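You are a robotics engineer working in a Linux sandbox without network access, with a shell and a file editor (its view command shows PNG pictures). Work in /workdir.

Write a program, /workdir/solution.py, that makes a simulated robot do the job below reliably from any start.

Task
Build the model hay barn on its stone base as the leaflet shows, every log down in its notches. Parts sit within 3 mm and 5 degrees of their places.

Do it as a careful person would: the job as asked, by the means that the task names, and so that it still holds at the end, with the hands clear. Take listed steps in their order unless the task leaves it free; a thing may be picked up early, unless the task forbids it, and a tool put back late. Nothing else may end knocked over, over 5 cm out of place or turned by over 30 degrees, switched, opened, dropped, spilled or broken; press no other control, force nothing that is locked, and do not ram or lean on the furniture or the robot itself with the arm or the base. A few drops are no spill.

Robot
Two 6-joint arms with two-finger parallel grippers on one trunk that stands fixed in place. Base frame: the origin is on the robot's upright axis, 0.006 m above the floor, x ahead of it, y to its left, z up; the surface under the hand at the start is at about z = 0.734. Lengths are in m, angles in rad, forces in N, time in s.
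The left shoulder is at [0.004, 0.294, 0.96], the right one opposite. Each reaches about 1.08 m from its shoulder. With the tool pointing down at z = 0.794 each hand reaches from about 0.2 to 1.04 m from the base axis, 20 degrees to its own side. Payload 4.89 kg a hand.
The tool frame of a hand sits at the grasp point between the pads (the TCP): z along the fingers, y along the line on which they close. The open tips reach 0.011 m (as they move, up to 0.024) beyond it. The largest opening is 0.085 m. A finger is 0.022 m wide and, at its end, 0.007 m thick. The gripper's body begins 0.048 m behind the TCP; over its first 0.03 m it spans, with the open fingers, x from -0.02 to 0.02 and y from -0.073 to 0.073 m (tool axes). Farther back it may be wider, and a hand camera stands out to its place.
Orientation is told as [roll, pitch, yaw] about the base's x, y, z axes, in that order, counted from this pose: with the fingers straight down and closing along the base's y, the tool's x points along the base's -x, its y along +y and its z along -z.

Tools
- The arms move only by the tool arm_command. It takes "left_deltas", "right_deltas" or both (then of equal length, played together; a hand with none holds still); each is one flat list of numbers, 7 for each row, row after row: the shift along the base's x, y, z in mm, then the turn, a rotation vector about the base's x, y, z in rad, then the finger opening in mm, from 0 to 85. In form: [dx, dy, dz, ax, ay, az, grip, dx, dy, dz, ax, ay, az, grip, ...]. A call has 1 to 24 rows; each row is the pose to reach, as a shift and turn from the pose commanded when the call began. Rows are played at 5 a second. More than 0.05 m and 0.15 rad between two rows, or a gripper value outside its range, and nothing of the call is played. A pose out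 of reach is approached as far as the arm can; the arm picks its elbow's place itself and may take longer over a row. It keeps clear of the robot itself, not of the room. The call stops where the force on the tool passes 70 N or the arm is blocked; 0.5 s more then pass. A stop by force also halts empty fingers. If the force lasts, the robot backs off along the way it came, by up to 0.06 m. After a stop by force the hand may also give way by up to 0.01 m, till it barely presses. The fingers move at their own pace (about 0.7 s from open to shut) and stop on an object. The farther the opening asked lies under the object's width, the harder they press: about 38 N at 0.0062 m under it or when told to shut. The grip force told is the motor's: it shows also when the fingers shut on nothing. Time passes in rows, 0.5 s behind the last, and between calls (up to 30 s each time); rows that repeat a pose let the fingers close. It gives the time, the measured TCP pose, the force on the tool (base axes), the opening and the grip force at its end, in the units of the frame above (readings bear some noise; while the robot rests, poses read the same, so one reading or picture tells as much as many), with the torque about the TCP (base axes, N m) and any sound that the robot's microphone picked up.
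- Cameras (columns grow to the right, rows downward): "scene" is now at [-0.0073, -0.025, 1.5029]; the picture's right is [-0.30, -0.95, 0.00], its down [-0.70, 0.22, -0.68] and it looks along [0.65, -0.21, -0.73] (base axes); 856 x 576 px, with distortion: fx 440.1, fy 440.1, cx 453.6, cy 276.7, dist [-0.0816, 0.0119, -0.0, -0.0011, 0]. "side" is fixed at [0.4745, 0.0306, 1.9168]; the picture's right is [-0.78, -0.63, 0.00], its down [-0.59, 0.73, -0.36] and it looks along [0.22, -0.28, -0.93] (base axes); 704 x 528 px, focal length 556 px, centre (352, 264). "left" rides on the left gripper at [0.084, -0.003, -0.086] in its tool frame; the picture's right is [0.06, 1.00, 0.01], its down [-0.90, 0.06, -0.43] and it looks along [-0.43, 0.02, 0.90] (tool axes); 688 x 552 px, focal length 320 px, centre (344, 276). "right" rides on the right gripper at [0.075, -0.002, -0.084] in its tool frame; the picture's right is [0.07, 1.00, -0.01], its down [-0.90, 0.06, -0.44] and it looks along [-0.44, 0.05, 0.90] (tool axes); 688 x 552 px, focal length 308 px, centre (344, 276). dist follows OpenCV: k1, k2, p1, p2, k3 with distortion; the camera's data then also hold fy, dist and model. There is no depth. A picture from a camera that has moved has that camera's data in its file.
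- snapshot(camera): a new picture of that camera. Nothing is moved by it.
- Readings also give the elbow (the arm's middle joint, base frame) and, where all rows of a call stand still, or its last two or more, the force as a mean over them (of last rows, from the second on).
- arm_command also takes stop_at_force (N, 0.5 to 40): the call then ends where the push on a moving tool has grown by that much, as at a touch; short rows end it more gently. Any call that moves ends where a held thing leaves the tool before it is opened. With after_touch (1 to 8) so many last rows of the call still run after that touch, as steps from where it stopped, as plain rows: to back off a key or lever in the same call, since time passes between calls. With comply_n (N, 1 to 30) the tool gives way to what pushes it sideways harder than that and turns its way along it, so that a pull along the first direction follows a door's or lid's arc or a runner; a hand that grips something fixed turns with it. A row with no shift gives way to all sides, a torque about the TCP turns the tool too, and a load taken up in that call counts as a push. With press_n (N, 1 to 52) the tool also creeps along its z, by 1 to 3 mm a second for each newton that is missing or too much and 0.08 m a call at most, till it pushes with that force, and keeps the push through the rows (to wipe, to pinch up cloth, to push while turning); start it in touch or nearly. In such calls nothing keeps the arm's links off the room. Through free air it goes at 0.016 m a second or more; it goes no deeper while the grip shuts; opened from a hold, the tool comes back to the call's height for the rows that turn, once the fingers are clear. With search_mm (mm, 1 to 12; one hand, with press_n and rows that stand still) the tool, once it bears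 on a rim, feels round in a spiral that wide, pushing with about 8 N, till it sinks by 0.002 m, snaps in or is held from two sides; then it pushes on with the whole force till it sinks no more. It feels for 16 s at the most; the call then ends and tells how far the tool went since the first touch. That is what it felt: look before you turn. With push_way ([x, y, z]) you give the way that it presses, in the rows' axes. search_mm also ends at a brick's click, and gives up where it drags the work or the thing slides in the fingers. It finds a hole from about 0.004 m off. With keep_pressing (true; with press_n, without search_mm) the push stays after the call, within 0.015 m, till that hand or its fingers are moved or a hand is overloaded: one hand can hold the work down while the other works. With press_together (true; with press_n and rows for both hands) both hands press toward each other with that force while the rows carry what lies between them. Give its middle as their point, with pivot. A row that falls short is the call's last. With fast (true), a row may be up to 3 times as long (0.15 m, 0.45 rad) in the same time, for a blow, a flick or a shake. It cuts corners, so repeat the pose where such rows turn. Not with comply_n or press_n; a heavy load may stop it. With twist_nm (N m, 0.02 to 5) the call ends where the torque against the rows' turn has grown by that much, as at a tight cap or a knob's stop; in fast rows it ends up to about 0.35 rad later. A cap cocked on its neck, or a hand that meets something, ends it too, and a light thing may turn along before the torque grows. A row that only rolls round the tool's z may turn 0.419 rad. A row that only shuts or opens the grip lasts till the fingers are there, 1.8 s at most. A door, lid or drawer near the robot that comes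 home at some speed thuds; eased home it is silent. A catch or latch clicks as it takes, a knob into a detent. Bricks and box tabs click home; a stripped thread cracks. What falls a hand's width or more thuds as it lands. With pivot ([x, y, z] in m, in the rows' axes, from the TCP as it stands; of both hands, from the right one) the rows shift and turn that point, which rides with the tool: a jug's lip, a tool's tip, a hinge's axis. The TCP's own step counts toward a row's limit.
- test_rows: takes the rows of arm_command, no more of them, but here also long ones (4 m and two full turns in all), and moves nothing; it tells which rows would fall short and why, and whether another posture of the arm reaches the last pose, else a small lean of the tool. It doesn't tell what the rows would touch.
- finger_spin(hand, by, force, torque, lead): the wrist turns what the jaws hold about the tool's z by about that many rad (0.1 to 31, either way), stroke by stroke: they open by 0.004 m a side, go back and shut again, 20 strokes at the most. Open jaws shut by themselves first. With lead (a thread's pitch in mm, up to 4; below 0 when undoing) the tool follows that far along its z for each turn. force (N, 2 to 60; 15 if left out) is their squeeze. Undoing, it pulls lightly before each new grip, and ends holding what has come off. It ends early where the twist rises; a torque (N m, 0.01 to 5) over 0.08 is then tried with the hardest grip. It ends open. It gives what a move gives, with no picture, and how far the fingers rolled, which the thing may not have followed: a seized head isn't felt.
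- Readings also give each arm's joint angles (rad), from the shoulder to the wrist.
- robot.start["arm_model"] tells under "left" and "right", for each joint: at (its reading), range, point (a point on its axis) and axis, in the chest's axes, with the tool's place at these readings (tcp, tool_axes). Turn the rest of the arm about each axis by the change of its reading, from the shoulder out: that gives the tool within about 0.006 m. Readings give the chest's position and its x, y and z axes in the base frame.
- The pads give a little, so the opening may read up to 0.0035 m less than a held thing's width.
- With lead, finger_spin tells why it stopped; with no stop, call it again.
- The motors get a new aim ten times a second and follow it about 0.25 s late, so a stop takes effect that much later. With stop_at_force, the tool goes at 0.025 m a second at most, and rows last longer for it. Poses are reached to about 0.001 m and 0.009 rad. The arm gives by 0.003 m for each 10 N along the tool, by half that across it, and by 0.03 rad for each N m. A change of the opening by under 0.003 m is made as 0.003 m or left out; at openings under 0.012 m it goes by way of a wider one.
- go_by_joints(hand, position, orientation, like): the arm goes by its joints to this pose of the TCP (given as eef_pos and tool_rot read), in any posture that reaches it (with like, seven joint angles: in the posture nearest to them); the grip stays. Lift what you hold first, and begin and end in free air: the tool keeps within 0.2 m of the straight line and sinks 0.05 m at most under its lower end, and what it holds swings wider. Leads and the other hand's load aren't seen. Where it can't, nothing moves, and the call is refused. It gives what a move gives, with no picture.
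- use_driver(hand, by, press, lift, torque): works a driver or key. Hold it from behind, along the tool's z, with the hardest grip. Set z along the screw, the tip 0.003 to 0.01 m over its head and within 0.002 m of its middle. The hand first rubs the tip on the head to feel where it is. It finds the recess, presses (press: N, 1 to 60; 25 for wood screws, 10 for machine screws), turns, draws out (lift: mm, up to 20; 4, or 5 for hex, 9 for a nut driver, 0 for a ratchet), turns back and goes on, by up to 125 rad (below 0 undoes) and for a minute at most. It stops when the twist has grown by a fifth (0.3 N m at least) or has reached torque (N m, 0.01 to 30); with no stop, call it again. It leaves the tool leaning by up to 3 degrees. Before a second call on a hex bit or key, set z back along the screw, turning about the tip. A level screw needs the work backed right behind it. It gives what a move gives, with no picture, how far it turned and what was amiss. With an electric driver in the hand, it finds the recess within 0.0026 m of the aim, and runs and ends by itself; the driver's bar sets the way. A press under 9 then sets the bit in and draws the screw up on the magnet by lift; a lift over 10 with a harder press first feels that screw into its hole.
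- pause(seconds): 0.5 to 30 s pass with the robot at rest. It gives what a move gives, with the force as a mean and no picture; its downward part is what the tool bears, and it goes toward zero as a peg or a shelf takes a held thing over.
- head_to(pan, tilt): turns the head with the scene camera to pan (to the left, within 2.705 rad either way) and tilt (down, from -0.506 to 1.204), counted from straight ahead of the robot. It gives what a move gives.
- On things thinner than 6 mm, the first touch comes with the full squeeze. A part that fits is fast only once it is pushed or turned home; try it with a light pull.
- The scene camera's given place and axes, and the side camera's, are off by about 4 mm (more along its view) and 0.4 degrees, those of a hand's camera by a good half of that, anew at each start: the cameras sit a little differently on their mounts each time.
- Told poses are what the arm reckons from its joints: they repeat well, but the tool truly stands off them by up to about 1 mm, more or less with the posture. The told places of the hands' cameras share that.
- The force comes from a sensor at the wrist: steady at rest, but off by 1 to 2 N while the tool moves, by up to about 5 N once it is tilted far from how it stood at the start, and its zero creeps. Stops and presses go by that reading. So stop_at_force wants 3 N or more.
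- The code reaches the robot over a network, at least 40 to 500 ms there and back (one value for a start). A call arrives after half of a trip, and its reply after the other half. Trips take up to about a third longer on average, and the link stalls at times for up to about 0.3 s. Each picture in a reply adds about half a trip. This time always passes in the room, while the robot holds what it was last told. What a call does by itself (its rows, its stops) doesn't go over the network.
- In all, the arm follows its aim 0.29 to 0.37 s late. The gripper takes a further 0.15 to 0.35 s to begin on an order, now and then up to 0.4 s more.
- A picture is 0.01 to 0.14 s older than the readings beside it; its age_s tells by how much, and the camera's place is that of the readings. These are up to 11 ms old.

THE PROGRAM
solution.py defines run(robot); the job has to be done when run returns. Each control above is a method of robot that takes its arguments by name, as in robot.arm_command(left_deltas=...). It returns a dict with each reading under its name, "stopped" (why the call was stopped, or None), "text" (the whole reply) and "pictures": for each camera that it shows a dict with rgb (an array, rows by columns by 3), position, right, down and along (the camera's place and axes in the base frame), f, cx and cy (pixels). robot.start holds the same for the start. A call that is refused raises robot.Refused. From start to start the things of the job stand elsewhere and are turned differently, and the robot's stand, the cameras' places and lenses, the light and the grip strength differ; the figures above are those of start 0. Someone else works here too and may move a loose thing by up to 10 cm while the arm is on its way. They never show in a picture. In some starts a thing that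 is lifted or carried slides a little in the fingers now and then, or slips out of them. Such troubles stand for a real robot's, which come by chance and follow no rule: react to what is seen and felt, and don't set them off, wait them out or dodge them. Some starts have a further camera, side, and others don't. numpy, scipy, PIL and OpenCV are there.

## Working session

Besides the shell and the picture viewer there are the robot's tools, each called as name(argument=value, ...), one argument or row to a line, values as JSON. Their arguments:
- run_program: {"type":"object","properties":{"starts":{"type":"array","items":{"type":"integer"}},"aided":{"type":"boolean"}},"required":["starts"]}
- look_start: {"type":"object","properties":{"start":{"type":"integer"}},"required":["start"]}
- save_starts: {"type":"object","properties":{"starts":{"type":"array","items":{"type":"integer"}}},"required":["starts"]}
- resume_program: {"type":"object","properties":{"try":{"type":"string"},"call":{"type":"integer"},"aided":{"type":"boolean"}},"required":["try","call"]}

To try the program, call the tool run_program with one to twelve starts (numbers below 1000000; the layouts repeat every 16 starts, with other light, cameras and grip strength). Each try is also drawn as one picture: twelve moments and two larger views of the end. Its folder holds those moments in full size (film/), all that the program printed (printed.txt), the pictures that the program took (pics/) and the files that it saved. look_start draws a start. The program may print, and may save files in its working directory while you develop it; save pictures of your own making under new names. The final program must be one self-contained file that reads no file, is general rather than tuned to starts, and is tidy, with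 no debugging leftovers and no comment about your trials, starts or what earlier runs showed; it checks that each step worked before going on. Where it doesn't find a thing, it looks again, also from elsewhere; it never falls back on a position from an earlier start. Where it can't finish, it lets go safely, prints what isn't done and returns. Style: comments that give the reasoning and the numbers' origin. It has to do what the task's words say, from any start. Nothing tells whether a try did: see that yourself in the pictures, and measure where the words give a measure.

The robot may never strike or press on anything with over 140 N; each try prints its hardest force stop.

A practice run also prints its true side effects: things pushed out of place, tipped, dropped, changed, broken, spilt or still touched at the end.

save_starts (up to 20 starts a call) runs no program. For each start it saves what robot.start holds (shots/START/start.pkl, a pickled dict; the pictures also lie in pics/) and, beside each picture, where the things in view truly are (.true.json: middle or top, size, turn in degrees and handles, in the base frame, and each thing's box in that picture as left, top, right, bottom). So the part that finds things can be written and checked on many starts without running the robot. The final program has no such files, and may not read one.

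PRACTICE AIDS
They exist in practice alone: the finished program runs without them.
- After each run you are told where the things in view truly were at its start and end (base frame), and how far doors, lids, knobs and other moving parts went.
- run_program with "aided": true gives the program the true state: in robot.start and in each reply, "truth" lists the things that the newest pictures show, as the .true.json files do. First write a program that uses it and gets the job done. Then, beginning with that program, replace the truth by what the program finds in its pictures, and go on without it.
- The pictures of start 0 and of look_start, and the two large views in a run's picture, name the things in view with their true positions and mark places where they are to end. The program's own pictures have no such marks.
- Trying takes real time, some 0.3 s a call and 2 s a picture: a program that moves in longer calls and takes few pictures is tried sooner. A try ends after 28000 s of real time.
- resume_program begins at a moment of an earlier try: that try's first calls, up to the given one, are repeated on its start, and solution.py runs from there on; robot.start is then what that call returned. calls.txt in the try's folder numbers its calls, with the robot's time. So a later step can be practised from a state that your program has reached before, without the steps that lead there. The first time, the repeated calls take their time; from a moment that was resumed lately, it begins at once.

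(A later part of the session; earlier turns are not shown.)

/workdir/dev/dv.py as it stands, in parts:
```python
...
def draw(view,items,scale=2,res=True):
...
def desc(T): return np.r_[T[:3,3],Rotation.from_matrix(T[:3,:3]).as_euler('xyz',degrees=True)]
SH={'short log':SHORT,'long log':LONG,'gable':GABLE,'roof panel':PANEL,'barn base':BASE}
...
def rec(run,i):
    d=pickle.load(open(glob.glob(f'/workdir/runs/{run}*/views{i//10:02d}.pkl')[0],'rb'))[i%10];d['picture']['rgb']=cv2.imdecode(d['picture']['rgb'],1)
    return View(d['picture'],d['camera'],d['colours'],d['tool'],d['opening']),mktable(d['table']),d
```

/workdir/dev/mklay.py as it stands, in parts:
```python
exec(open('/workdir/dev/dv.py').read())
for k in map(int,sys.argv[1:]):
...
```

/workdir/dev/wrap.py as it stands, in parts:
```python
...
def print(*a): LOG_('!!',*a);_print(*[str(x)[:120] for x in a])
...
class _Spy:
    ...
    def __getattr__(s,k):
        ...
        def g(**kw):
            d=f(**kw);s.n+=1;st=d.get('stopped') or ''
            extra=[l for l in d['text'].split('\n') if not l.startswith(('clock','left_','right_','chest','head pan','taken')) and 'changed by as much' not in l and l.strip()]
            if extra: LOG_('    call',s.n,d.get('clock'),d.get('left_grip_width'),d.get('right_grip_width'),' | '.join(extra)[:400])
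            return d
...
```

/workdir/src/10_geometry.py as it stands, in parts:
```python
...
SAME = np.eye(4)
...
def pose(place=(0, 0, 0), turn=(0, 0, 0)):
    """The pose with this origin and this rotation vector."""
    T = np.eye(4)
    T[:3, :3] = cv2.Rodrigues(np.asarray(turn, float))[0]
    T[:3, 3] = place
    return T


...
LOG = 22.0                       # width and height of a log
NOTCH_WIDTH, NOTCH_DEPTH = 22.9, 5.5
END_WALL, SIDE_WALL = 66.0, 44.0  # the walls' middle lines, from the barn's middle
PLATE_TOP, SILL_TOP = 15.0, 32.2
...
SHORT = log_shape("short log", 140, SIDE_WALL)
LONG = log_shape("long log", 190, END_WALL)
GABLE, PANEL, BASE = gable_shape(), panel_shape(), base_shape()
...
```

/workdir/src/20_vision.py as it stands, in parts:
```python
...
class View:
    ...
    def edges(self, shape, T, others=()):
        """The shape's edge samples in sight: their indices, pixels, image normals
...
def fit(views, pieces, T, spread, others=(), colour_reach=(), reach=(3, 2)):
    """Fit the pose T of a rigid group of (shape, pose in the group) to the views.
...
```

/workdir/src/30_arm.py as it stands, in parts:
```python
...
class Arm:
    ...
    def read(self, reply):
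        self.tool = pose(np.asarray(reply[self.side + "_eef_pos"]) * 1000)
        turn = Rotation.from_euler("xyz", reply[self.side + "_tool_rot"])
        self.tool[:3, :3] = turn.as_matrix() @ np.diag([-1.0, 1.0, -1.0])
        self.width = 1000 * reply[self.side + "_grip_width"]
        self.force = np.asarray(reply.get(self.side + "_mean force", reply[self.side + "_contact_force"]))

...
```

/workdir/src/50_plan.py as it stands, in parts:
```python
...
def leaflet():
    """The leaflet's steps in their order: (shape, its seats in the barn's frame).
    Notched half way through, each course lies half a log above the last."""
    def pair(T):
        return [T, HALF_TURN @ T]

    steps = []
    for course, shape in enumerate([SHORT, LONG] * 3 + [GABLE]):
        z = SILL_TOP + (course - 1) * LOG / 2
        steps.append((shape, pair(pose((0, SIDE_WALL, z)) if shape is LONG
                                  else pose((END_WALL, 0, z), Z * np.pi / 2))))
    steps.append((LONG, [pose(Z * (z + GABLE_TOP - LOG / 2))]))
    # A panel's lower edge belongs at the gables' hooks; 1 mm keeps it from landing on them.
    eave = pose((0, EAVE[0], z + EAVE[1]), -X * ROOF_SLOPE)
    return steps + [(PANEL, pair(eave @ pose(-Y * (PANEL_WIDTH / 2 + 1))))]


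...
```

```bash
cd /workdir && sed -i "s/and 'changed by as much' not in l/and 'changed by as much' not in l and 'joints allow' not in l/" dev/wrap.py; f(){ grep -v "\[view" $1/log.txt | grep -v "joints allow.*\]$" | cut -c1-260; }; f runs/009_start0 | tail -42; echo; f runs/009_start2 | tail -38; ls runs/009_start2/film
```

```text
  barn [-0.1  0.3 -0.3 -0.1 -0.1 -0.2] 0.82
  done [-0.9 -0.2  1.2 -0.   0.3  0.2] 0.9 315.5
short log right (0, 0, 0) [ 907. -706.] seat 16
 pick True [ 5.5 -2.6  1.4  0.  -0.1 -0.3] 0.85
  held [ 0.9 -0.   0.2  0.1  0.1 -0.1] 0.88 22.0
  barn [-0.2 -0.1  0.3 -0.1 -0.   0. ] 0.74
  down [ 0.2 -0.2  1.1 -0.2  0.1  0.2] [0.5 0.  0.6]
  barn [-0.2  0.2 -0.1 -0.1 -0.1  0. ] 0.77
  done [ 0.1  0.   0.2  0.1 -0.1  0.2] 0.92 348.7
long log right (0, -16, 0) [ 980. -565.] seat 16
 pick False [ 4.8  2.6  0.8  0.   0.  -0.2] 0.94
  held [ 0.9  0.   0.3  0.1 -0.2 -0. ] 0.82 22.0
  barn [ 0.1 -0.5 -0.  -0.  -0.2  0.1] 0.72
  down [-0.3 -0.   3.9  0.1 -0.1 -0.2] [ 1.1  0.8 -0.6]
  push [-0.2  0.3  1.   0.2 -0.   0.1] [0.6 0.3 6.3]
  barn [ 1.1  0.3  0.4 -0.  -0.1 -0.1] 0.63
  done [0.1 0.4 1.1 0.1 0.2 0.2] 0.88 384.2
long log right (0, 0, 0) [ 660. -432.] seat 17
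!! the right arm was held up 393.9 None
long log right (0, 0, 0) [ 660. -432.] seat 17
 pick True [ 1.3 -2.7  1.1  0.   0.  -0. ] 0.97
  held [ 0.4 -0.  -0.6 -0.2  0.1 -0. ] 0.92 22.0
  barn [-0.8 -0.1  0.6 -0.1 -0.1  0.2] 0.8
  down [ 0.4 -0.2  0.5 -0.1  0.   0.3] [ 0.7 -0.2  1. ]
  barn [ 0.3 -0.2 -0.2 -0.1 -0.1  0.1] 0.71
  done [ 0.3 -0.4  0.4  0.1  0.2  0.2] 0.93 418.7
gable right (0, 0, 0) [650. 160.] seat 17
 pick True [ 1.3  1.8  1.3 -0.1 -0.3 -0. ] 0.98
  held [ 0.4  0.   0.1  0.   0.2 -0. ] 0.98 22.0
  barn [-0.2  0.2 -0.2  0.1  0.  -0.1] 0.75
  down [ 0.3 -0.   1.1  0.1 -0.1 -0.1] [ 0.5 -0.7  1. ]
  barn [ 0.1 -0.   0.1  0.1  0.  -0. ] 0.76
  done [-0.2 -0.3  0.8  0.1 -0.2 -0.1] 0.97 445.8
gable left (0, 0, 0) [861. 224.] seat 16
 pick True [ 6.2  4.7  1.3  0.  -0.5  0. ] 0.99
  held [-0.3 -0.1 -0.8 -0.3  0.4  0.1] 0.87 22.0
  barn [ 0.4 -0.5  0.1  0.  -0.   0.1] 0.75
  down [ 0.2 -0.2 -0.4 -0.1  0.2 -0.5] [-0.3  0.4  2.5]
  barn [-0.  -0.2  0.  -0.  -0.  -0. ] 0.73
  done [ 0.5 -0.2  0.4  0.  -0.4 -0.5] 0.97 479.8
!! gave up
cpu 32.77178455

gable left (0, 0, 0) [822. 217.] seat 18
 pick True [ 1.2 -3.  -0.7  0.  -0.3 -0.1] 0.97
  held [0.3 0.  0.2 0.1 0.  0. ] 0.96 22.1
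  barn [-0.8  0.2  0.3 -0.1 -0.  -0.2] 0.64
  down [ 0.2  0.5  4.1 -0.1 -0.1 -0.3] [-0.3  0.4  0.9]
  push [ 0.5  0.7  3.8  0.3 -0.3 -0.3] [-0.2  0.2  6.3]
  held [-0.  0. -0.  0. -0. -0.] 0.96 22.1
  barn [ 0.5  0.  -0.2 -0.1 -0.   0.2] 0.67
  down [ 0.1  0.8  4.3  0.2  0.  -0. ] [0.1 0.6 1.4]
  push [ 0.3  0.8  3.9  0.5 -0.3 -0. ] [0.4 0.3 6.4]
  held [-0.  0.  0. -0.  0.  0.] 0.95 22.1
  barn [ 0.1 -0.  -0.1 -0.1 -0.  -0.1] 0.64
  down [ 0.   0.7  5.  -0.2  0.3  0. ] [-0.3  0.3  1.7]
  push [-0.1  0.6  4.1  0.3 -0.3  0. ] [-0.3  0.2  5.7]
  barn [-0.3  0.   0.2 -0.2 -0.  -0.2] 0.6
  done [ 1.1 -1.5 -1.1 -0.1 -0.3  0.2] 0.95 411.9
long log right (0, 0, 0) [ 530. -611.] seat 18
 pick True [-1.2 -0.7  0.2 -0.  -0.1 -0. ] 0.93
  held [ 1.1  0.  -1.   0.2  0.  -0. ] 0.96 22.1
  barn [ 0.9  1.2 -0.5  0.   0.1  0.1] 0.68
  down [-0.   0.2  0.6 -0.1 -0.  -0.1] [-0.4  0.   1.8]
  barn [ 0.1  0.8  0.3  0.1 -0.   0. ] 0.66
  done [-0.  -0.1  0.4  0.1  0.1 -0. ] 0.93 443.0
roof panel right (0, 0, 0) [ 886. -224.] seat 18
 pick True [-3.3 -2.9 -0.8  0.  -0.1  0.1] 0.93
  held [ 0.4 -0.1  0.2 -0.3  0.  -0. ] 0.93 11.9
  barn [ 0.1 -0.3 -0.2 -0.   0.  -0. ] 0.94
  down [-0.2 -0.3 -1.  -0.  -0.   0.2] [-1.3 -0.9  3.3]
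  barn [-0.2 -0.  -0.2 -0.1  0.   0.1] 0.85
  done [-0.4 -1.  -0.6 -0.1 -0.   0.1] 0.91 469.0
roof panel left (0, -16, 0) [993. 185.] seat 18
 pick False [-0.9 -1.4 -1.   0.  -0.1 -0.3] 0.98
  held [ 0.8  0.1 -1.  -0.1 -0.5  0. ] 0.85 11.9
  barn [-0.1 -0.7 -0.2 -0.  -0.  -0.1] 0.73
  down [ 0.  -0.8 -0.9 -0.2  0.2 -0.2] [-0.8  0.8  0.7]
  barn [ 0.1  0.   0.3 -0.1 -0.  -0. ] 0.69
  done [-0.4  0.9 -1.  -0.3 -0.   0.1] 0.97 500.3
cpu 32.842740719999995
00_0s.png
01_28s.png
02_53s.png
03_78s.png
04_104s.png
05_133s.png
06_170s.png
07_216s.png
08_270s.png
09_337s.png
10_419s.png
11_505s.png
```

View /workdir/runs/009_start2/film.png

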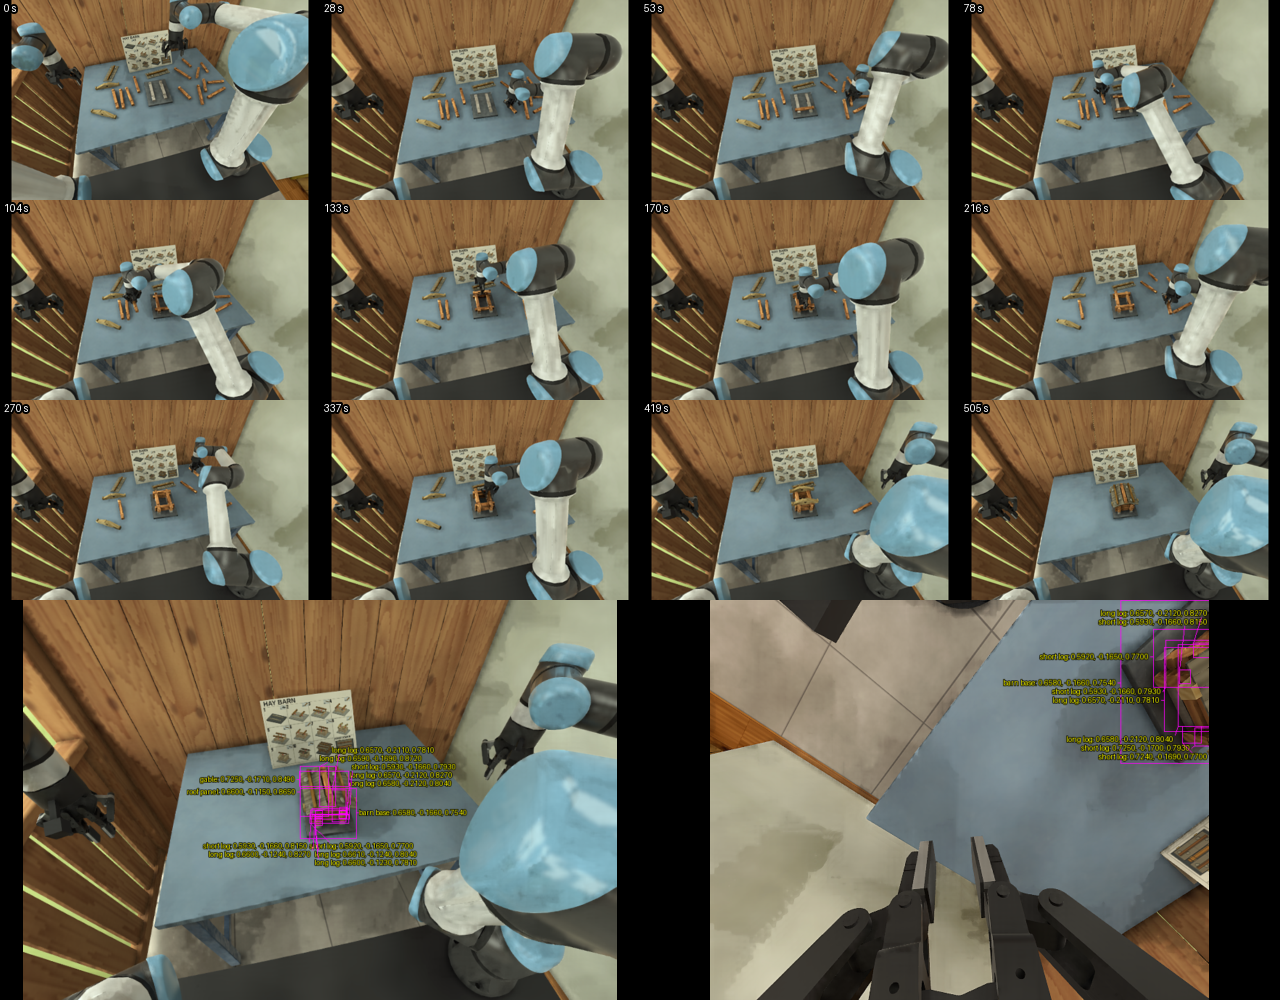

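```bash
cd /workdir && python - <<'EOF'
s=open('src/10_geometry.py').read()
s=s.replace("NOTCH_WIDTH, NOTCH_DEPTH = 22.9, 5.5","NOTCH_WIDTH, NOTCH_DEPTH = 22.9, 5.35");open('src/10_geometry.py','w').write(s)
s=open('src/50_plan.py').read()
a=s.index('    steps = []\n');b=s.index("    # A panel's lower edge")
s=s[:a]+'''    steps, top = [], SILL_TOP
    for shape in [SHORT, LONG] * 3 + [GABLE]:
        z = top - 2 * NOTCH_DEPTH
        steps.append((shape, pair(pose((0, SIDE_WALL, z)) if shape is LONG
                                  else pose((END_WALL, 0, z), Z * np.pi / 2))))
        top = z + shape.high[2]
    steps.append((LONG, [pose(Z * (top - 2 * NOTCH_DEPTH))]))
'''+s[b:]
s=s.replace("Notched half way through, each course lies half a log above the last.","Each course sinks into the one below by the depth of both their notches.")
open('src/50_plan.py','w').write(s)
EOF
cat > dev/t10.py <<'EOF'
exec(open('/workdir/dev/dv.py').read())
np.set_printoptions(precision=1)
ALL=[(sh,T) for sh,ss in leaflet() for T in ss]
for run in ('009_start2','009_start0'):
  B0=None
  for i in range(70):
    try: v,tb,d=rec(run,i)
    except IndexError: break
    if not d['load']: continue
    B0=tb.barn if B0 is None else B0
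    built=[(BASE,SAME)]+[min(ALL,key=lambda a:norm(a[1]-T)) for sh,T in tb.built[1:]]
    held=[(SH[d['load'][0]],v.tool@d['load'][1])]
    st=[(s,tb.barn@T) for s,T in built]
    n=len(v.edges(BASE,B0,st[1:]+held)[0])
    B,s1=fit([v],built[:1],B0,(1.5,1.5,.5,.001,.001,.01),st[1:]+held,reach=(4,3,2))
    T,s2=fit([v],built[-3:],tb.barn,(2,2,.5,.001,.001,.02),st[:-3]+held,reach=(4,3,2))
    print(d['side'][0],len(built),'base',desc(inv(B0)@B)[[0,1,2,5]],round(s1,2),n,'lean',desc(inv(B)@T)[[0,1,2,5]],round(s2,2))
    if run=='009_start2' and len(built)==14: cv2.imwrite('v/a.png',draw(v,[(BASE,B)]+[(s,T@P) for s,P in built[1:]]+held))
EOF
python dev/t10.py
```

```text
r 1 base [-0.8 -1.   0.3  0.1] 0.79 272 lean [-0. -0. -0.  0.] 0.79
r 2 base [-0.5 -0.9  0.2  0. ] 0.77 225 lean [-0.2 -0.2  0.  -0. ] 0.75
r 3 base [ 0.4  0.1 -0.2  0. ] 0.75 175 lean [-0.1 -0.2  0.2  0.1] 0.77
r 4 base [ 0.4 -0.2  0.2  0.1] 0.7 134 lean [0.1 0.9 0.2 0. ] 0.83
r 5 base [-0.8 -1.1 -0.1 -0. ] 0.77 155 lean [0.3 0.7 0.1 0. ] 0.9
r 6 base [-0.9 -1.   0.9  0.1] 0.92 133 lean [-0.2  0.7 -0.2 -0. ] 0.9
r 7 base [ 0.4  0.  -0.2  0. ] 0.79 135 lean [-1.2  0.7  0.6 -0. ] 0.74
r 8 base [0.3 0.1 0.1 0. ] 0.84 107 lean [-0.4  0.1  0.9  0.5] 0.41
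r 9 base [-0.5 -0.9  0.6 -0. ] 0.89 126 lean [-0.6  1.3 -0.7  0.5] 0.82
r 10 base [-0.9 -1.   0.9 -0. ] 0.9 143 lean [-0.8  1.2 -0.3  0.4] 0.91
r 11 base [ 0.2  0.1  0.7 -0. ] 0.87 115 lean [-1.7  0.3 -0.1  0.2] 0.78
r 12 base [ 0.3 -0.   0.3  0. ] 0.83 104 lean [-1.3  0.9  0.1  0.4] 0.87
r 13 base [-0.4 -1.2  0.6 -0.1] 0.85 122 lean [-0.3  2.1  1.   0.3] 0.85
l 14 base [ 0.7 -0.4  0.6 -0. ] 0.87 138 lean [-1.9  1.8 -0.4  0.3] 0.92
l 14 base [ 1.8 -0.3  0.5 -0. ] 0.82 143 lean [-2.6  1.5 -0.4  0.4] 0.87
l 14 base [ 1.4 -0.5  0.5 -0. ] 0.87 144 lean [-1.8  1.7 -0.7  0.4] 0.9
r 15 base [ 0.6 -0.1 -0.3 -0. ] 0.73 113 lean [-1.3  2.1  0.8  0.2] 0.88
r 16 base [ 0.  0.  0. -0.] 0.0 0 lean [-0.6  3.1  0.9  0.2] 0.93
l 17 base [ 0.1 -1.1 -0.  -0.1] 0.85 34 lean [-0.5  4.2  0.7  1.5] 0.44
r 1 base [-0.5  0.5  0.9  0. ] 0.84 312 lean [-0.  0.  0. -0.] 0.84
r 2 base [-0.3  0.2  0.9  0. ] 0.86 198 lean [-0.1 -0.   0.2 -0. ] 0.84
l 3 base [-0.8  0.3  0.2  0.1] 0.76 160 lean [ 0.1  0.3  0.6 -0. ] 0.8
l 4 base [-0.8 -0.1  0.7  0.2] 0.82 135 lean [-0.1  0.9  0.  -0.2] 0.86
r 5 base [-0.4  0.3  0.4  0. ] 0.77 155 lean [-0.5  0.6  0.8 -0.1] 0.9
r 6 base [-0.7  0.4  1.5  0.1] 0.85 112 lean [ 0.3  0.6 -0.4 -0. ] 0.93
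r 7 base [ 0.1 -0.1  0.8  0.1] 0.82 122 lean [-0.4  1.1  0.5 -0.3] 0.91
r 8 base [-0.1  0.4  1.1  0. ] 0.84 88 lean [-0.4  0.4  0.5  0.1] 0.85
r 9 base [0.1 0.3 1.3 0. ] 0.86 117 lean [-1.1  0.4  0.   0.1] 0.85
r 10 base [-0.5  0.2  1.3  0.1] 0.91 113 lean [-0.5  0.7 -0.4 -0.1] 0.89
r 11 base [-0.1 -0.3  0.8  0.1] 0.82 124 lean [-0.9  1.1  0.4 -0. ] 0.91
r 12 base [-0.2  0.4  1.   0. ] 0.84 96 lean [-0.7  0.2  0.4  0.2] 0.88
r 13 base [-0.3  0.1  1.  -0. ] 0.88 106 lean [-0.8  0.3 -0.   0.3] 0.9
l 14 base [ 0.1 -0.4  1.2  0.1] 0.83 140 lean [-0.6  0.5 -0.3  0.2] 0.91
```

View /workdir/v/a.png

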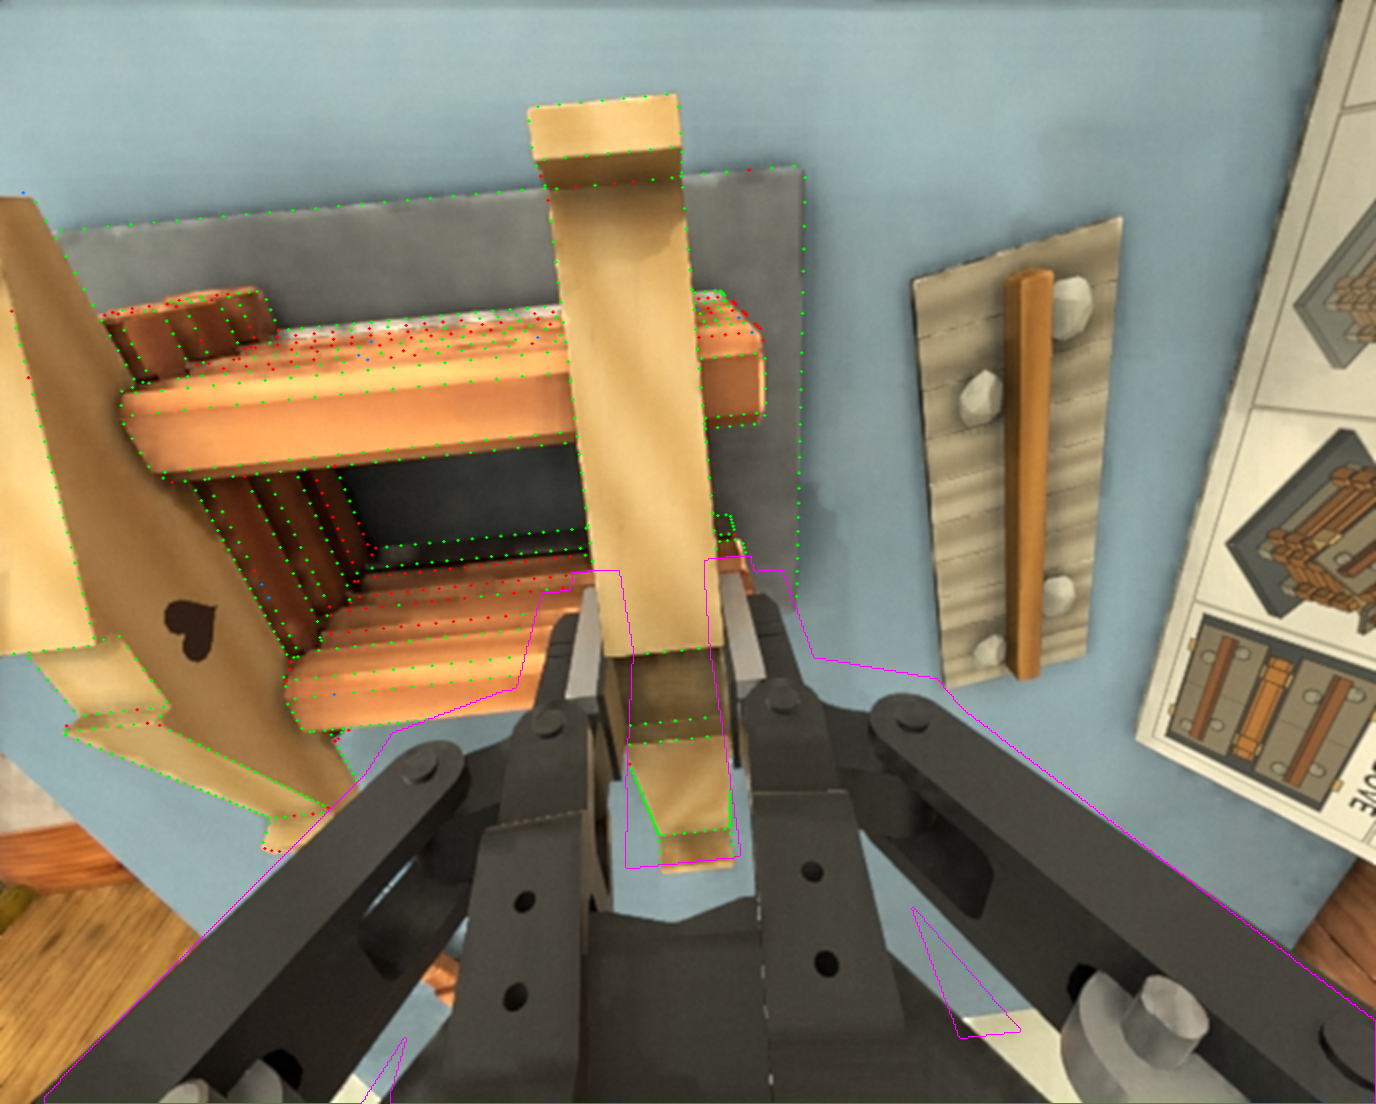

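```bash
cd /workdir && ls -la . src dev && cat mk.sh && cat src/10_geometry.py
```

```text
.:
total 120
drwxr-xr-x 10 agent agent  4096 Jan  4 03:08 .
drwxr-xr-x 22 root  root   4096 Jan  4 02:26 ..
drwxr-xr-x  2 agent agent  4096 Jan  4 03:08 __pycache__
drwxr-xr-x  3 agent agent  4096 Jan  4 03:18 dev
-rw-r--r--  1 agent agent   654 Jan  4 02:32 ls_start.py
-rw-r--r--  1 agent agent    82 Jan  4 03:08 mk.sh
-rw-r--r--  1 agent agent   351 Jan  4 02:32 mont.py
drwxr-xr-x  2 agent agent  4096 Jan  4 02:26 pics
-rw-r--r--  1 agent agent  1456 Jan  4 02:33 plot_layouts.py
drwxr-xr-x 12 agent agent  4096 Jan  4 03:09 runs
drwxr-xr-x 42 agent agent  4096 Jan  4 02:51 shots
-rw-r--r--  1 agent agent 62881 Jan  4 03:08 solution.py
drwxr-xr-x  2 agent agent  4096 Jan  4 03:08 src
drwxr-xr-x  3 agent agent  4096 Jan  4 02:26 start0
drwxr-xr-x  2 agent agent  4096 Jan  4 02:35 v

dev:
total 89144
drwxr-xr-x  3 agent agent     4096 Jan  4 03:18 .
drwxr-xr-x 10 agent agent     4096 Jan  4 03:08 ..
-rw-r--r--  1 agent agent 91194735 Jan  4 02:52 caldata.pkl
-rw-r--r--  1 agent agent     3801 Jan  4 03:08 dv.py
drwxr-xr-x  2 agent agent     4096 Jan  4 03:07 lay
-rw-r--r--  1 agent agent     1370 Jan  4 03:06 mklay.py
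-rw-r--r--  1 agent agent     1531 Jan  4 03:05 plan.py
-rw-r--r--  1 agent agent     1497 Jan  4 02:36 rect.py
-rw-r--r--  1 agent agent      776 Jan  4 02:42 t1.py
-rw-r--r--  1 agent agent      958 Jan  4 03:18 t10.py
-rw-r--r--  1 agent agent     1230 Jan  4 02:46 t2.py
-rw-r--r--  1 agent agent     1337 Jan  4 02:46 t3.py
-rw-r--r--  1 agent agent     2104 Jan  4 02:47 t4.py
-rw-r--r--  1 agent agent     1606 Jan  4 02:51 t5.py
-rw-r--r--  1 agent agent     1407 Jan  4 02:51 t6.py
-rw-r--r--  1 agent agent     1881 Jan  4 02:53 t7.py
-rw-r--r--  1 agent agent     1287 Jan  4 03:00 t8.py
-rw-r--r--  1 agent agent     1180 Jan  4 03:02 t9.py
-rw-r--r--  1 agent agent     2197 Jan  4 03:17 wrap.py
-rw-r--r--  1 agent agent     2365 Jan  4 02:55 x1.py
-rw-r--r--  1 agent agent      268 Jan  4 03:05 x2.py
-rw-r--r--  1 agent agent     1300 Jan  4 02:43 xlib.py

src:
total 76
drwxr-xr-x  2 agent agent  4096 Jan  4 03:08 .
drwxr-xr-x 10 agent agent  4096 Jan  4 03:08 ..
-rw-r--r--  1 agent agent 11504 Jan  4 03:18 10_geometry.py
-rw-r--r--  1 agent agent 11565 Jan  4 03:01 20_vision.py
-rw-r--r--  1 agent agent  6865 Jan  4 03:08 30_arm.py
-rw-r--r--  1 agent agent 11327 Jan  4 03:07 40_table.py
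-rw-r--r--  1 agent agent  9917 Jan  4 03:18 50_plan.py
-rw-r--r--  1 agent agent  9552 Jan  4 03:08 60_job.py
cat src/*.py dev/wrap.py $1 > solution.py; python -m py_compile solution.py; date
import itertools
from functools import cached_property, lru_cache

import cv2
import numpy as np
from numpy.linalg import inv, norm
from scipy.ndimage import gaussian_filter1d
from scipy.signal import find_peaks
from scipy.spatial import ConvexHull, cKDTree
from scipy.spatial.transform import Rotation

X, Y, Z = np.eye(3)
SAME = np.eye(4)
DEG = np.pi / 180


# --------------------------------------------------------------------------
# Poses and solids.  Lengths are in mm, angles in rad, poses 4 x 4 matrices.
# --------------------------------------------------------------------------

def pose(place=(0, 0, 0), turn=(0, 0, 0)):
    """The pose with this origin and this rotation vector."""
    T = np.eye(4)
    T[:3, :3] = cv2.Rodrigues(np.asarray(turn, float))[0]
    T[:3, 3] = place
    return T


def turned(axis, angle):
    return pose(turn=axis * angle)


def raised(T, height):
    return pose(Z * height) @ T


def apply(T, points):
    return points @ T[:3, :3].T + T[:3, 3]


def turn_between(A, B):
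    """Rotation vector (base axes) that turns pose A into pose B."""
    return Rotation.from_matrix(B[:3, :3] @ A[:3, :3].T).as_rotvec()


def unit(v):
    return v / (norm(v, axis=-1, keepdims=True) + 1e-12)


class Convex:
    """The convex hull of some corners, with its faces' planes and its plain edges.
    Its warmth is its colour on the scale that View uses."""

    def __init__(self, corners, warmth=1.0):
        self.corners, self.warmth = np.array(corners, float), warmth
        hull = ConvexHull(self.corners)
        self.faces = np.unique(hull.equations.round(5) + 0.0, axis=0)
        normals = hull.equations[:, :3]
        self.edges = [np.delete(hull.simplices[i], k)
                      for (i, k), j in np.ndenumerate(hull.neighbors)
                      if i < j and normals[i] @ normals[j] < np.cos(20 * DEG)]


def prism(axis, ends, polygon, warmth=1.0):
    """A convex polygon drawn out along the x, y or z axis (0, 1, 2)."""
    return Convex(np.vstack([np.insert(np.array(polygon, float), axis, end, axis=1)
                             for end in ends]), warmth)


def block(xs, ys, zs, warmth=1.0):
    return Convex(list(itertools.product(xs, ys, zs)), warmth)


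class Shape:
    """A union of convex solids, with sample points along the edges that the union really has."""

    def __init__(self, name, solids, spacing=3.0):
        self.name, self.solids = name, solids
        most = max(len(s.faces) for s in solids)
        self.faces = np.array([np.resize(s.faces, (most, 4)) for s in solids])
        self.corners = np.vstack([s.corners for s in solids])
        self.low, self.high = self.corners.min(0), self.corners.max(0)
        self.middle = (self.low + self.high) / 2
        self.radius = norm(self.high - self.middle)
        self.half_length = self.high[0]
        points, tangents = [], []
        for solid in solids:
            for a, b in solid.corners[np.array(solid.edges)]:
                # Long edges get fewer samples per mm: the short ones alone fix a log lengthwise.
                length = norm(b - a)
                n = int(min(length, 20 + length / 3) / spacing)
                points.append(a + np.outer((np.arange(n) + 0.5) / n, b - a))
                tangents.append(np.tile(unit(b - a), (n, 1)))
        points, tangents = np.vstack(points), np.vstack(tangents)
        # A small ring round a seam lies half in the solid; round a true edge it doesn't.
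        u = unit(np.cross(tangents, [0.31, 0.57, 0.76]))
        angles = np.arange(48) * np.pi / 24
        ring = (u[:, None] * np.cos(angles)[:, None]
                + np.cross(tangents, u)[:, None] * np.sin(angles)[:, None])
        inside = self.distance((points[:, None] + 0.1 * ring).reshape(-1, 3)).reshape(-1, 48) < 1e-4
        share = inside.mean(1)
        keep = (abs(share - 0.5) > 0.07) & (share < 0.95)
        for _, twin in cKDTree(points).query_pairs(0.3):
            keep[twin] = False
        self.points, self.tangents = points[keep], tangents[keep]
        self.inward = unit((ring * inside[..., None]).sum(1))[keep]
        self.half_wedge = np.pi * share[keep]

    def distance(self, points):
        """How far points lie outside (a little too low near corners); negative inside."""
        heights = points @ self.faces[..., :3].reshape(-1, 3).T + self.faces[..., 3].ravel()
        return heights.reshape(len(points), *self.faces.shape[:2]).max(2).min(1)

    def hides(self, eye, points):
        """Which points the solid hides from the eye (all in the shape's own frame)."""
        hidden = np.zeros(len(points), bool)
        rays = points - eye + 1e-9
        a, b = (self.low - eye) / rays, (self.high - eye) / rays
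        near = np.flatnonzero(np.minimum(a, b).max(1) < np.minimum(np.maximum(a, b).min(1), 1))
        if len(near):
            # Shrunk by 0.1 mm, so that a face doesn't hide its own edges.
            height = self.faces[..., :3] @ eye + self.faces[..., 3] + 0.1
            slope = (rays[near] @ self.faces[..., :3].reshape(-1, 3).T).reshape(-1, *height.shape)
            t = -height / (slope + 1e-12)
            enter = np.where(slope < 0, t, 0).max(2)
            leave = np.where(slope >= 0, t, 1).min(2)
            hidden[near] = (enter < leave).any(1)
        return hidden


class Wires:
    """Bare straight edges, which can be fitted to a picture like a Shape."""

    def __init__(self, segments):
        a, b = np.array(segments, float).transpose(1, 0, 2)
        self.points = np.vstack([a + t * (b - a) for t in np.arange(0.05, 1, 0.1)])
        self.tangents = np.tile(unit(b - a), (10, 1))
        self.inward, self.half_wedge = 0 * self.points, np.zeros(len(self.points))

    def hides(self, eye, points):
        return np.zeros(len(points), bool)


# --------------------------------------------------------------------------
# The kit.  Sizes are measured on the parts.  Each part has x along its length
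# and z = 0 at its underside, and looks the same after half a turn about z.
# --------------------------------------------------------------------------

LOG = 22.0                       # width and height of a log
NOTCH_WIDTH, NOTCH_DEPTH = 22.9, 5.35
END_WALL, SIDE_WALL = 66.0, 44.0  # the walls' middle lines, from the barn's middle
PLATE_TOP, SILL_TOP = 15.0, 32.2
GABLE_TOP = 44.2
ROOF_SLOPE = 22 * DEG
EAVE = np.array([85.0, 14.3])    # on a gable: the corner between its slope and its hook
BOARD_TOP, POLE_TOP, POLE_WIDTH, PANEL_WIDTH = 6.0, 20.0, 12.0, 76.0
SLATE, GREY, PALE_WOOD = 0.2, 0.42, 0.76   # warmth, where the table has 0 and a log 1
FLAT, POLE_HALF, HOOK, BX, BZ, NC, EF, SW, NW, PR = 7.0, 100.0, 9.0, 1.0, 1.7, 1.0, 4.0, 10.7, 11.0, 0.55


def notched_bar(half_length, notch):
    """The stretches of a bar along x: (full ones, notched ones)."""
    inner, outer = notch - NOTCH_WIDTH / 2, notch + NOTCH_WIDTH / 2
    return ([(-half_length, -outer), (-inner, inner), (outer, half_length)],
            [(-outer, -inner), (inner, outer)])


def log_shape(name, length, notch):
    def octagon(x, half_height, cut, w=LOG / 2):
        return [(x, i * y, LOG / 2 + j * z) for i in (-1, 1) for j in (-1, 1)
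                for y, z in ((w, half_height - cut), (w - cut, half_height))]

    h = LOG / 2
    full, necks = notched_bar(length / 2, notch)
    return Shape(name, [Convex(octagon(a, h - BZ, EF) + octagon(a + BX, h, h - FLAT)
                               + octagon(b - BX, h, h - FLAT) + octagon(b, h - BZ, EF)) for a, b in full]
                 + [Convex(octagon(a, h - NOTCH_DEPTH, NC, NW) + octagon(b, h - NOTCH_DEPTH, NC, NW))
                    for a, b in necks])


def gable_shape():
    def slope(x):
        return EAVE[1] + (EAVE[0] - x) * np.tan(ROOF_SLOPE)

    n = NOTCH_WIDTH / 2
    up = np.array([np.sin(ROOF_SLOPE), np.cos(ROOF_SLOPE)])
    hook = EAVE + HOOK * up
    stretches = [(n, SIDE_WALL - n, 0), (SIDE_WALL - n, SIDE_WALL + n, NOTCH_DEPTH),
                 (SIDE_WALL + n, EAVE[0], 0)]
    half = [[(a, foot), (b, foot), (b, slope(b)), (a, slope(a))] for a, b, foot in stretches]
    half.append([(EAVE[0], 0), (95, 0), (95, slope(95) + HOOK / up[1]), hook, EAVE])
    h = LOG / 2
    return Shape("gable", [block((-n, n), (-h, h), (0, GABLE_TOP - NOTCH_DEPTH), PALE_WOOD)]
                 + [prism(1, (-h, h), np.array(p) * (side, 1), PALE_WOOD)
                    for p in half for side in (-1, 1)])


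def panel_shape():
    w, p = PANEL_WIDTH / 2, POLE_WIDTH / 2
    return Shape("roof panel", [block((-107.5, 107.5), (-w, w), (0, BOARD_TOP), GREY),
                                block((-POLE_HALF, POLE_HALF), (-p, p), (BOARD_TOP, POLE_TOP))])


def base_shape():
    full, notches = notched_bar(95, END_WALL)
    solids = [block((-125 + PR, 125 - PR), (-90 + PR, 90 - PR), (0, PLATE_TOP), SLATE)]
    for y in (-SIDE_WALL, SIDE_WALL):
        ys = (y - SW, y + SW)
        solids += [prism(1, ys, [(a, PLATE_TOP), (a, SILL_TOP - BZ), (a + BX, SILL_TOP),
                                 (b - BX, SILL_TOP), (b, SILL_TOP - BZ), (b, PLATE_TOP)], GREY)
                   for a, b in full]
        solids += [block(xs, ys, (PLATE_TOP, SILL_TOP - NOTCH_DEPTH), GREY) for xs in notches]
    return Shape("stone base", solids)


SHORT = log_shape("short log", 140, SIDE_WALL)
LONG = log_shape("long log", 190, END_WALL)
GABLE, PANEL, BASE = gable_shape(), panel_shape(), base_shape()


def tip_reach(opening):
    """How far the fingertips stand out beyond the TCP (felt on a table top)."""
    return float(np.interp(opening, [12, 22, 30, 40, 60, 85], [24.5, 24.2, 23.7, 22.5, 19, 11]))


@lru_cache(maxsize=None)
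def hand_shape(opening):
    """The gripper with its camera and wrist in the tool frame, from its outline in pictures."""
    gap, tip = opening / 2, tip_reach(opening)
    elbow = 62 + opening / 8
    solids = [block((-16, 16), (-42, 42), (-100, -66)), block((-16, 16), (-24, 24), (-66, -48)),
              block((-38, 38), (-38, 38), (-200, -98)), block((-56, -28), (-18, 18), (-120, -80)),
              block((55, 102), (-18, 18), (-125, -82)), block((-52, 52), (-52, 52), (-300, -190))]
    for s in (-1, 1):
        def across(points):
            return np.array(points) * (s, 1)
        solids += [
            block((-11, 11), (s * gap, s * (gap + 7.5)), (tip - 7, tip)),
            block((-11, 11), (s * gap, s * (gap + 13.5)), (tip - 39, tip - 7)),
            prism(0, (-14, 14), across([(gap, tip - 39), (gap + 14, tip - 39), (gap + 30, tip - 46),
                                      (gap + 32, tip - 60), (gap, tip - 60)])),
            prism(0, (-20, 20), across([(gap, tip - 60), (gap + 14, tip - 60), (20, -84), (6, -84)])),
            prism(0, (-12, 12), across([(gap + 18, tip - 50), (gap + 30, tip - 46),
                                      (elbow, tip - 97), (elbow - 12, tip - 103)]))]
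    return Shape("hand", solids, spacing=4.0)


def pad_edges(opening):
    """What a hand's camera sees of its two pads: the light strip on the near side
    (three edges), and the far edge and the tip of the gripping face."""
    gap, tip = opening / 2, tip_reach(opening)
    root = tip - 37.5
    one = np.array([[(11, gap + 1.3, root), (11, gap + 1.3, tip - 4)],
                    [(11, gap + 6.5, root), (11, gap + 6.5, tip - 8)],
                    [(11, gap + 1.8, root), (11, gap + 6.0, root)],
                    [(-11, gap, root), (-11, gap, tip - 4)],
                    [(-7, gap, tip), (7, gap, tip)]])
    return Wires(np.vstack([one, one * (1, -1, 1)]))
```

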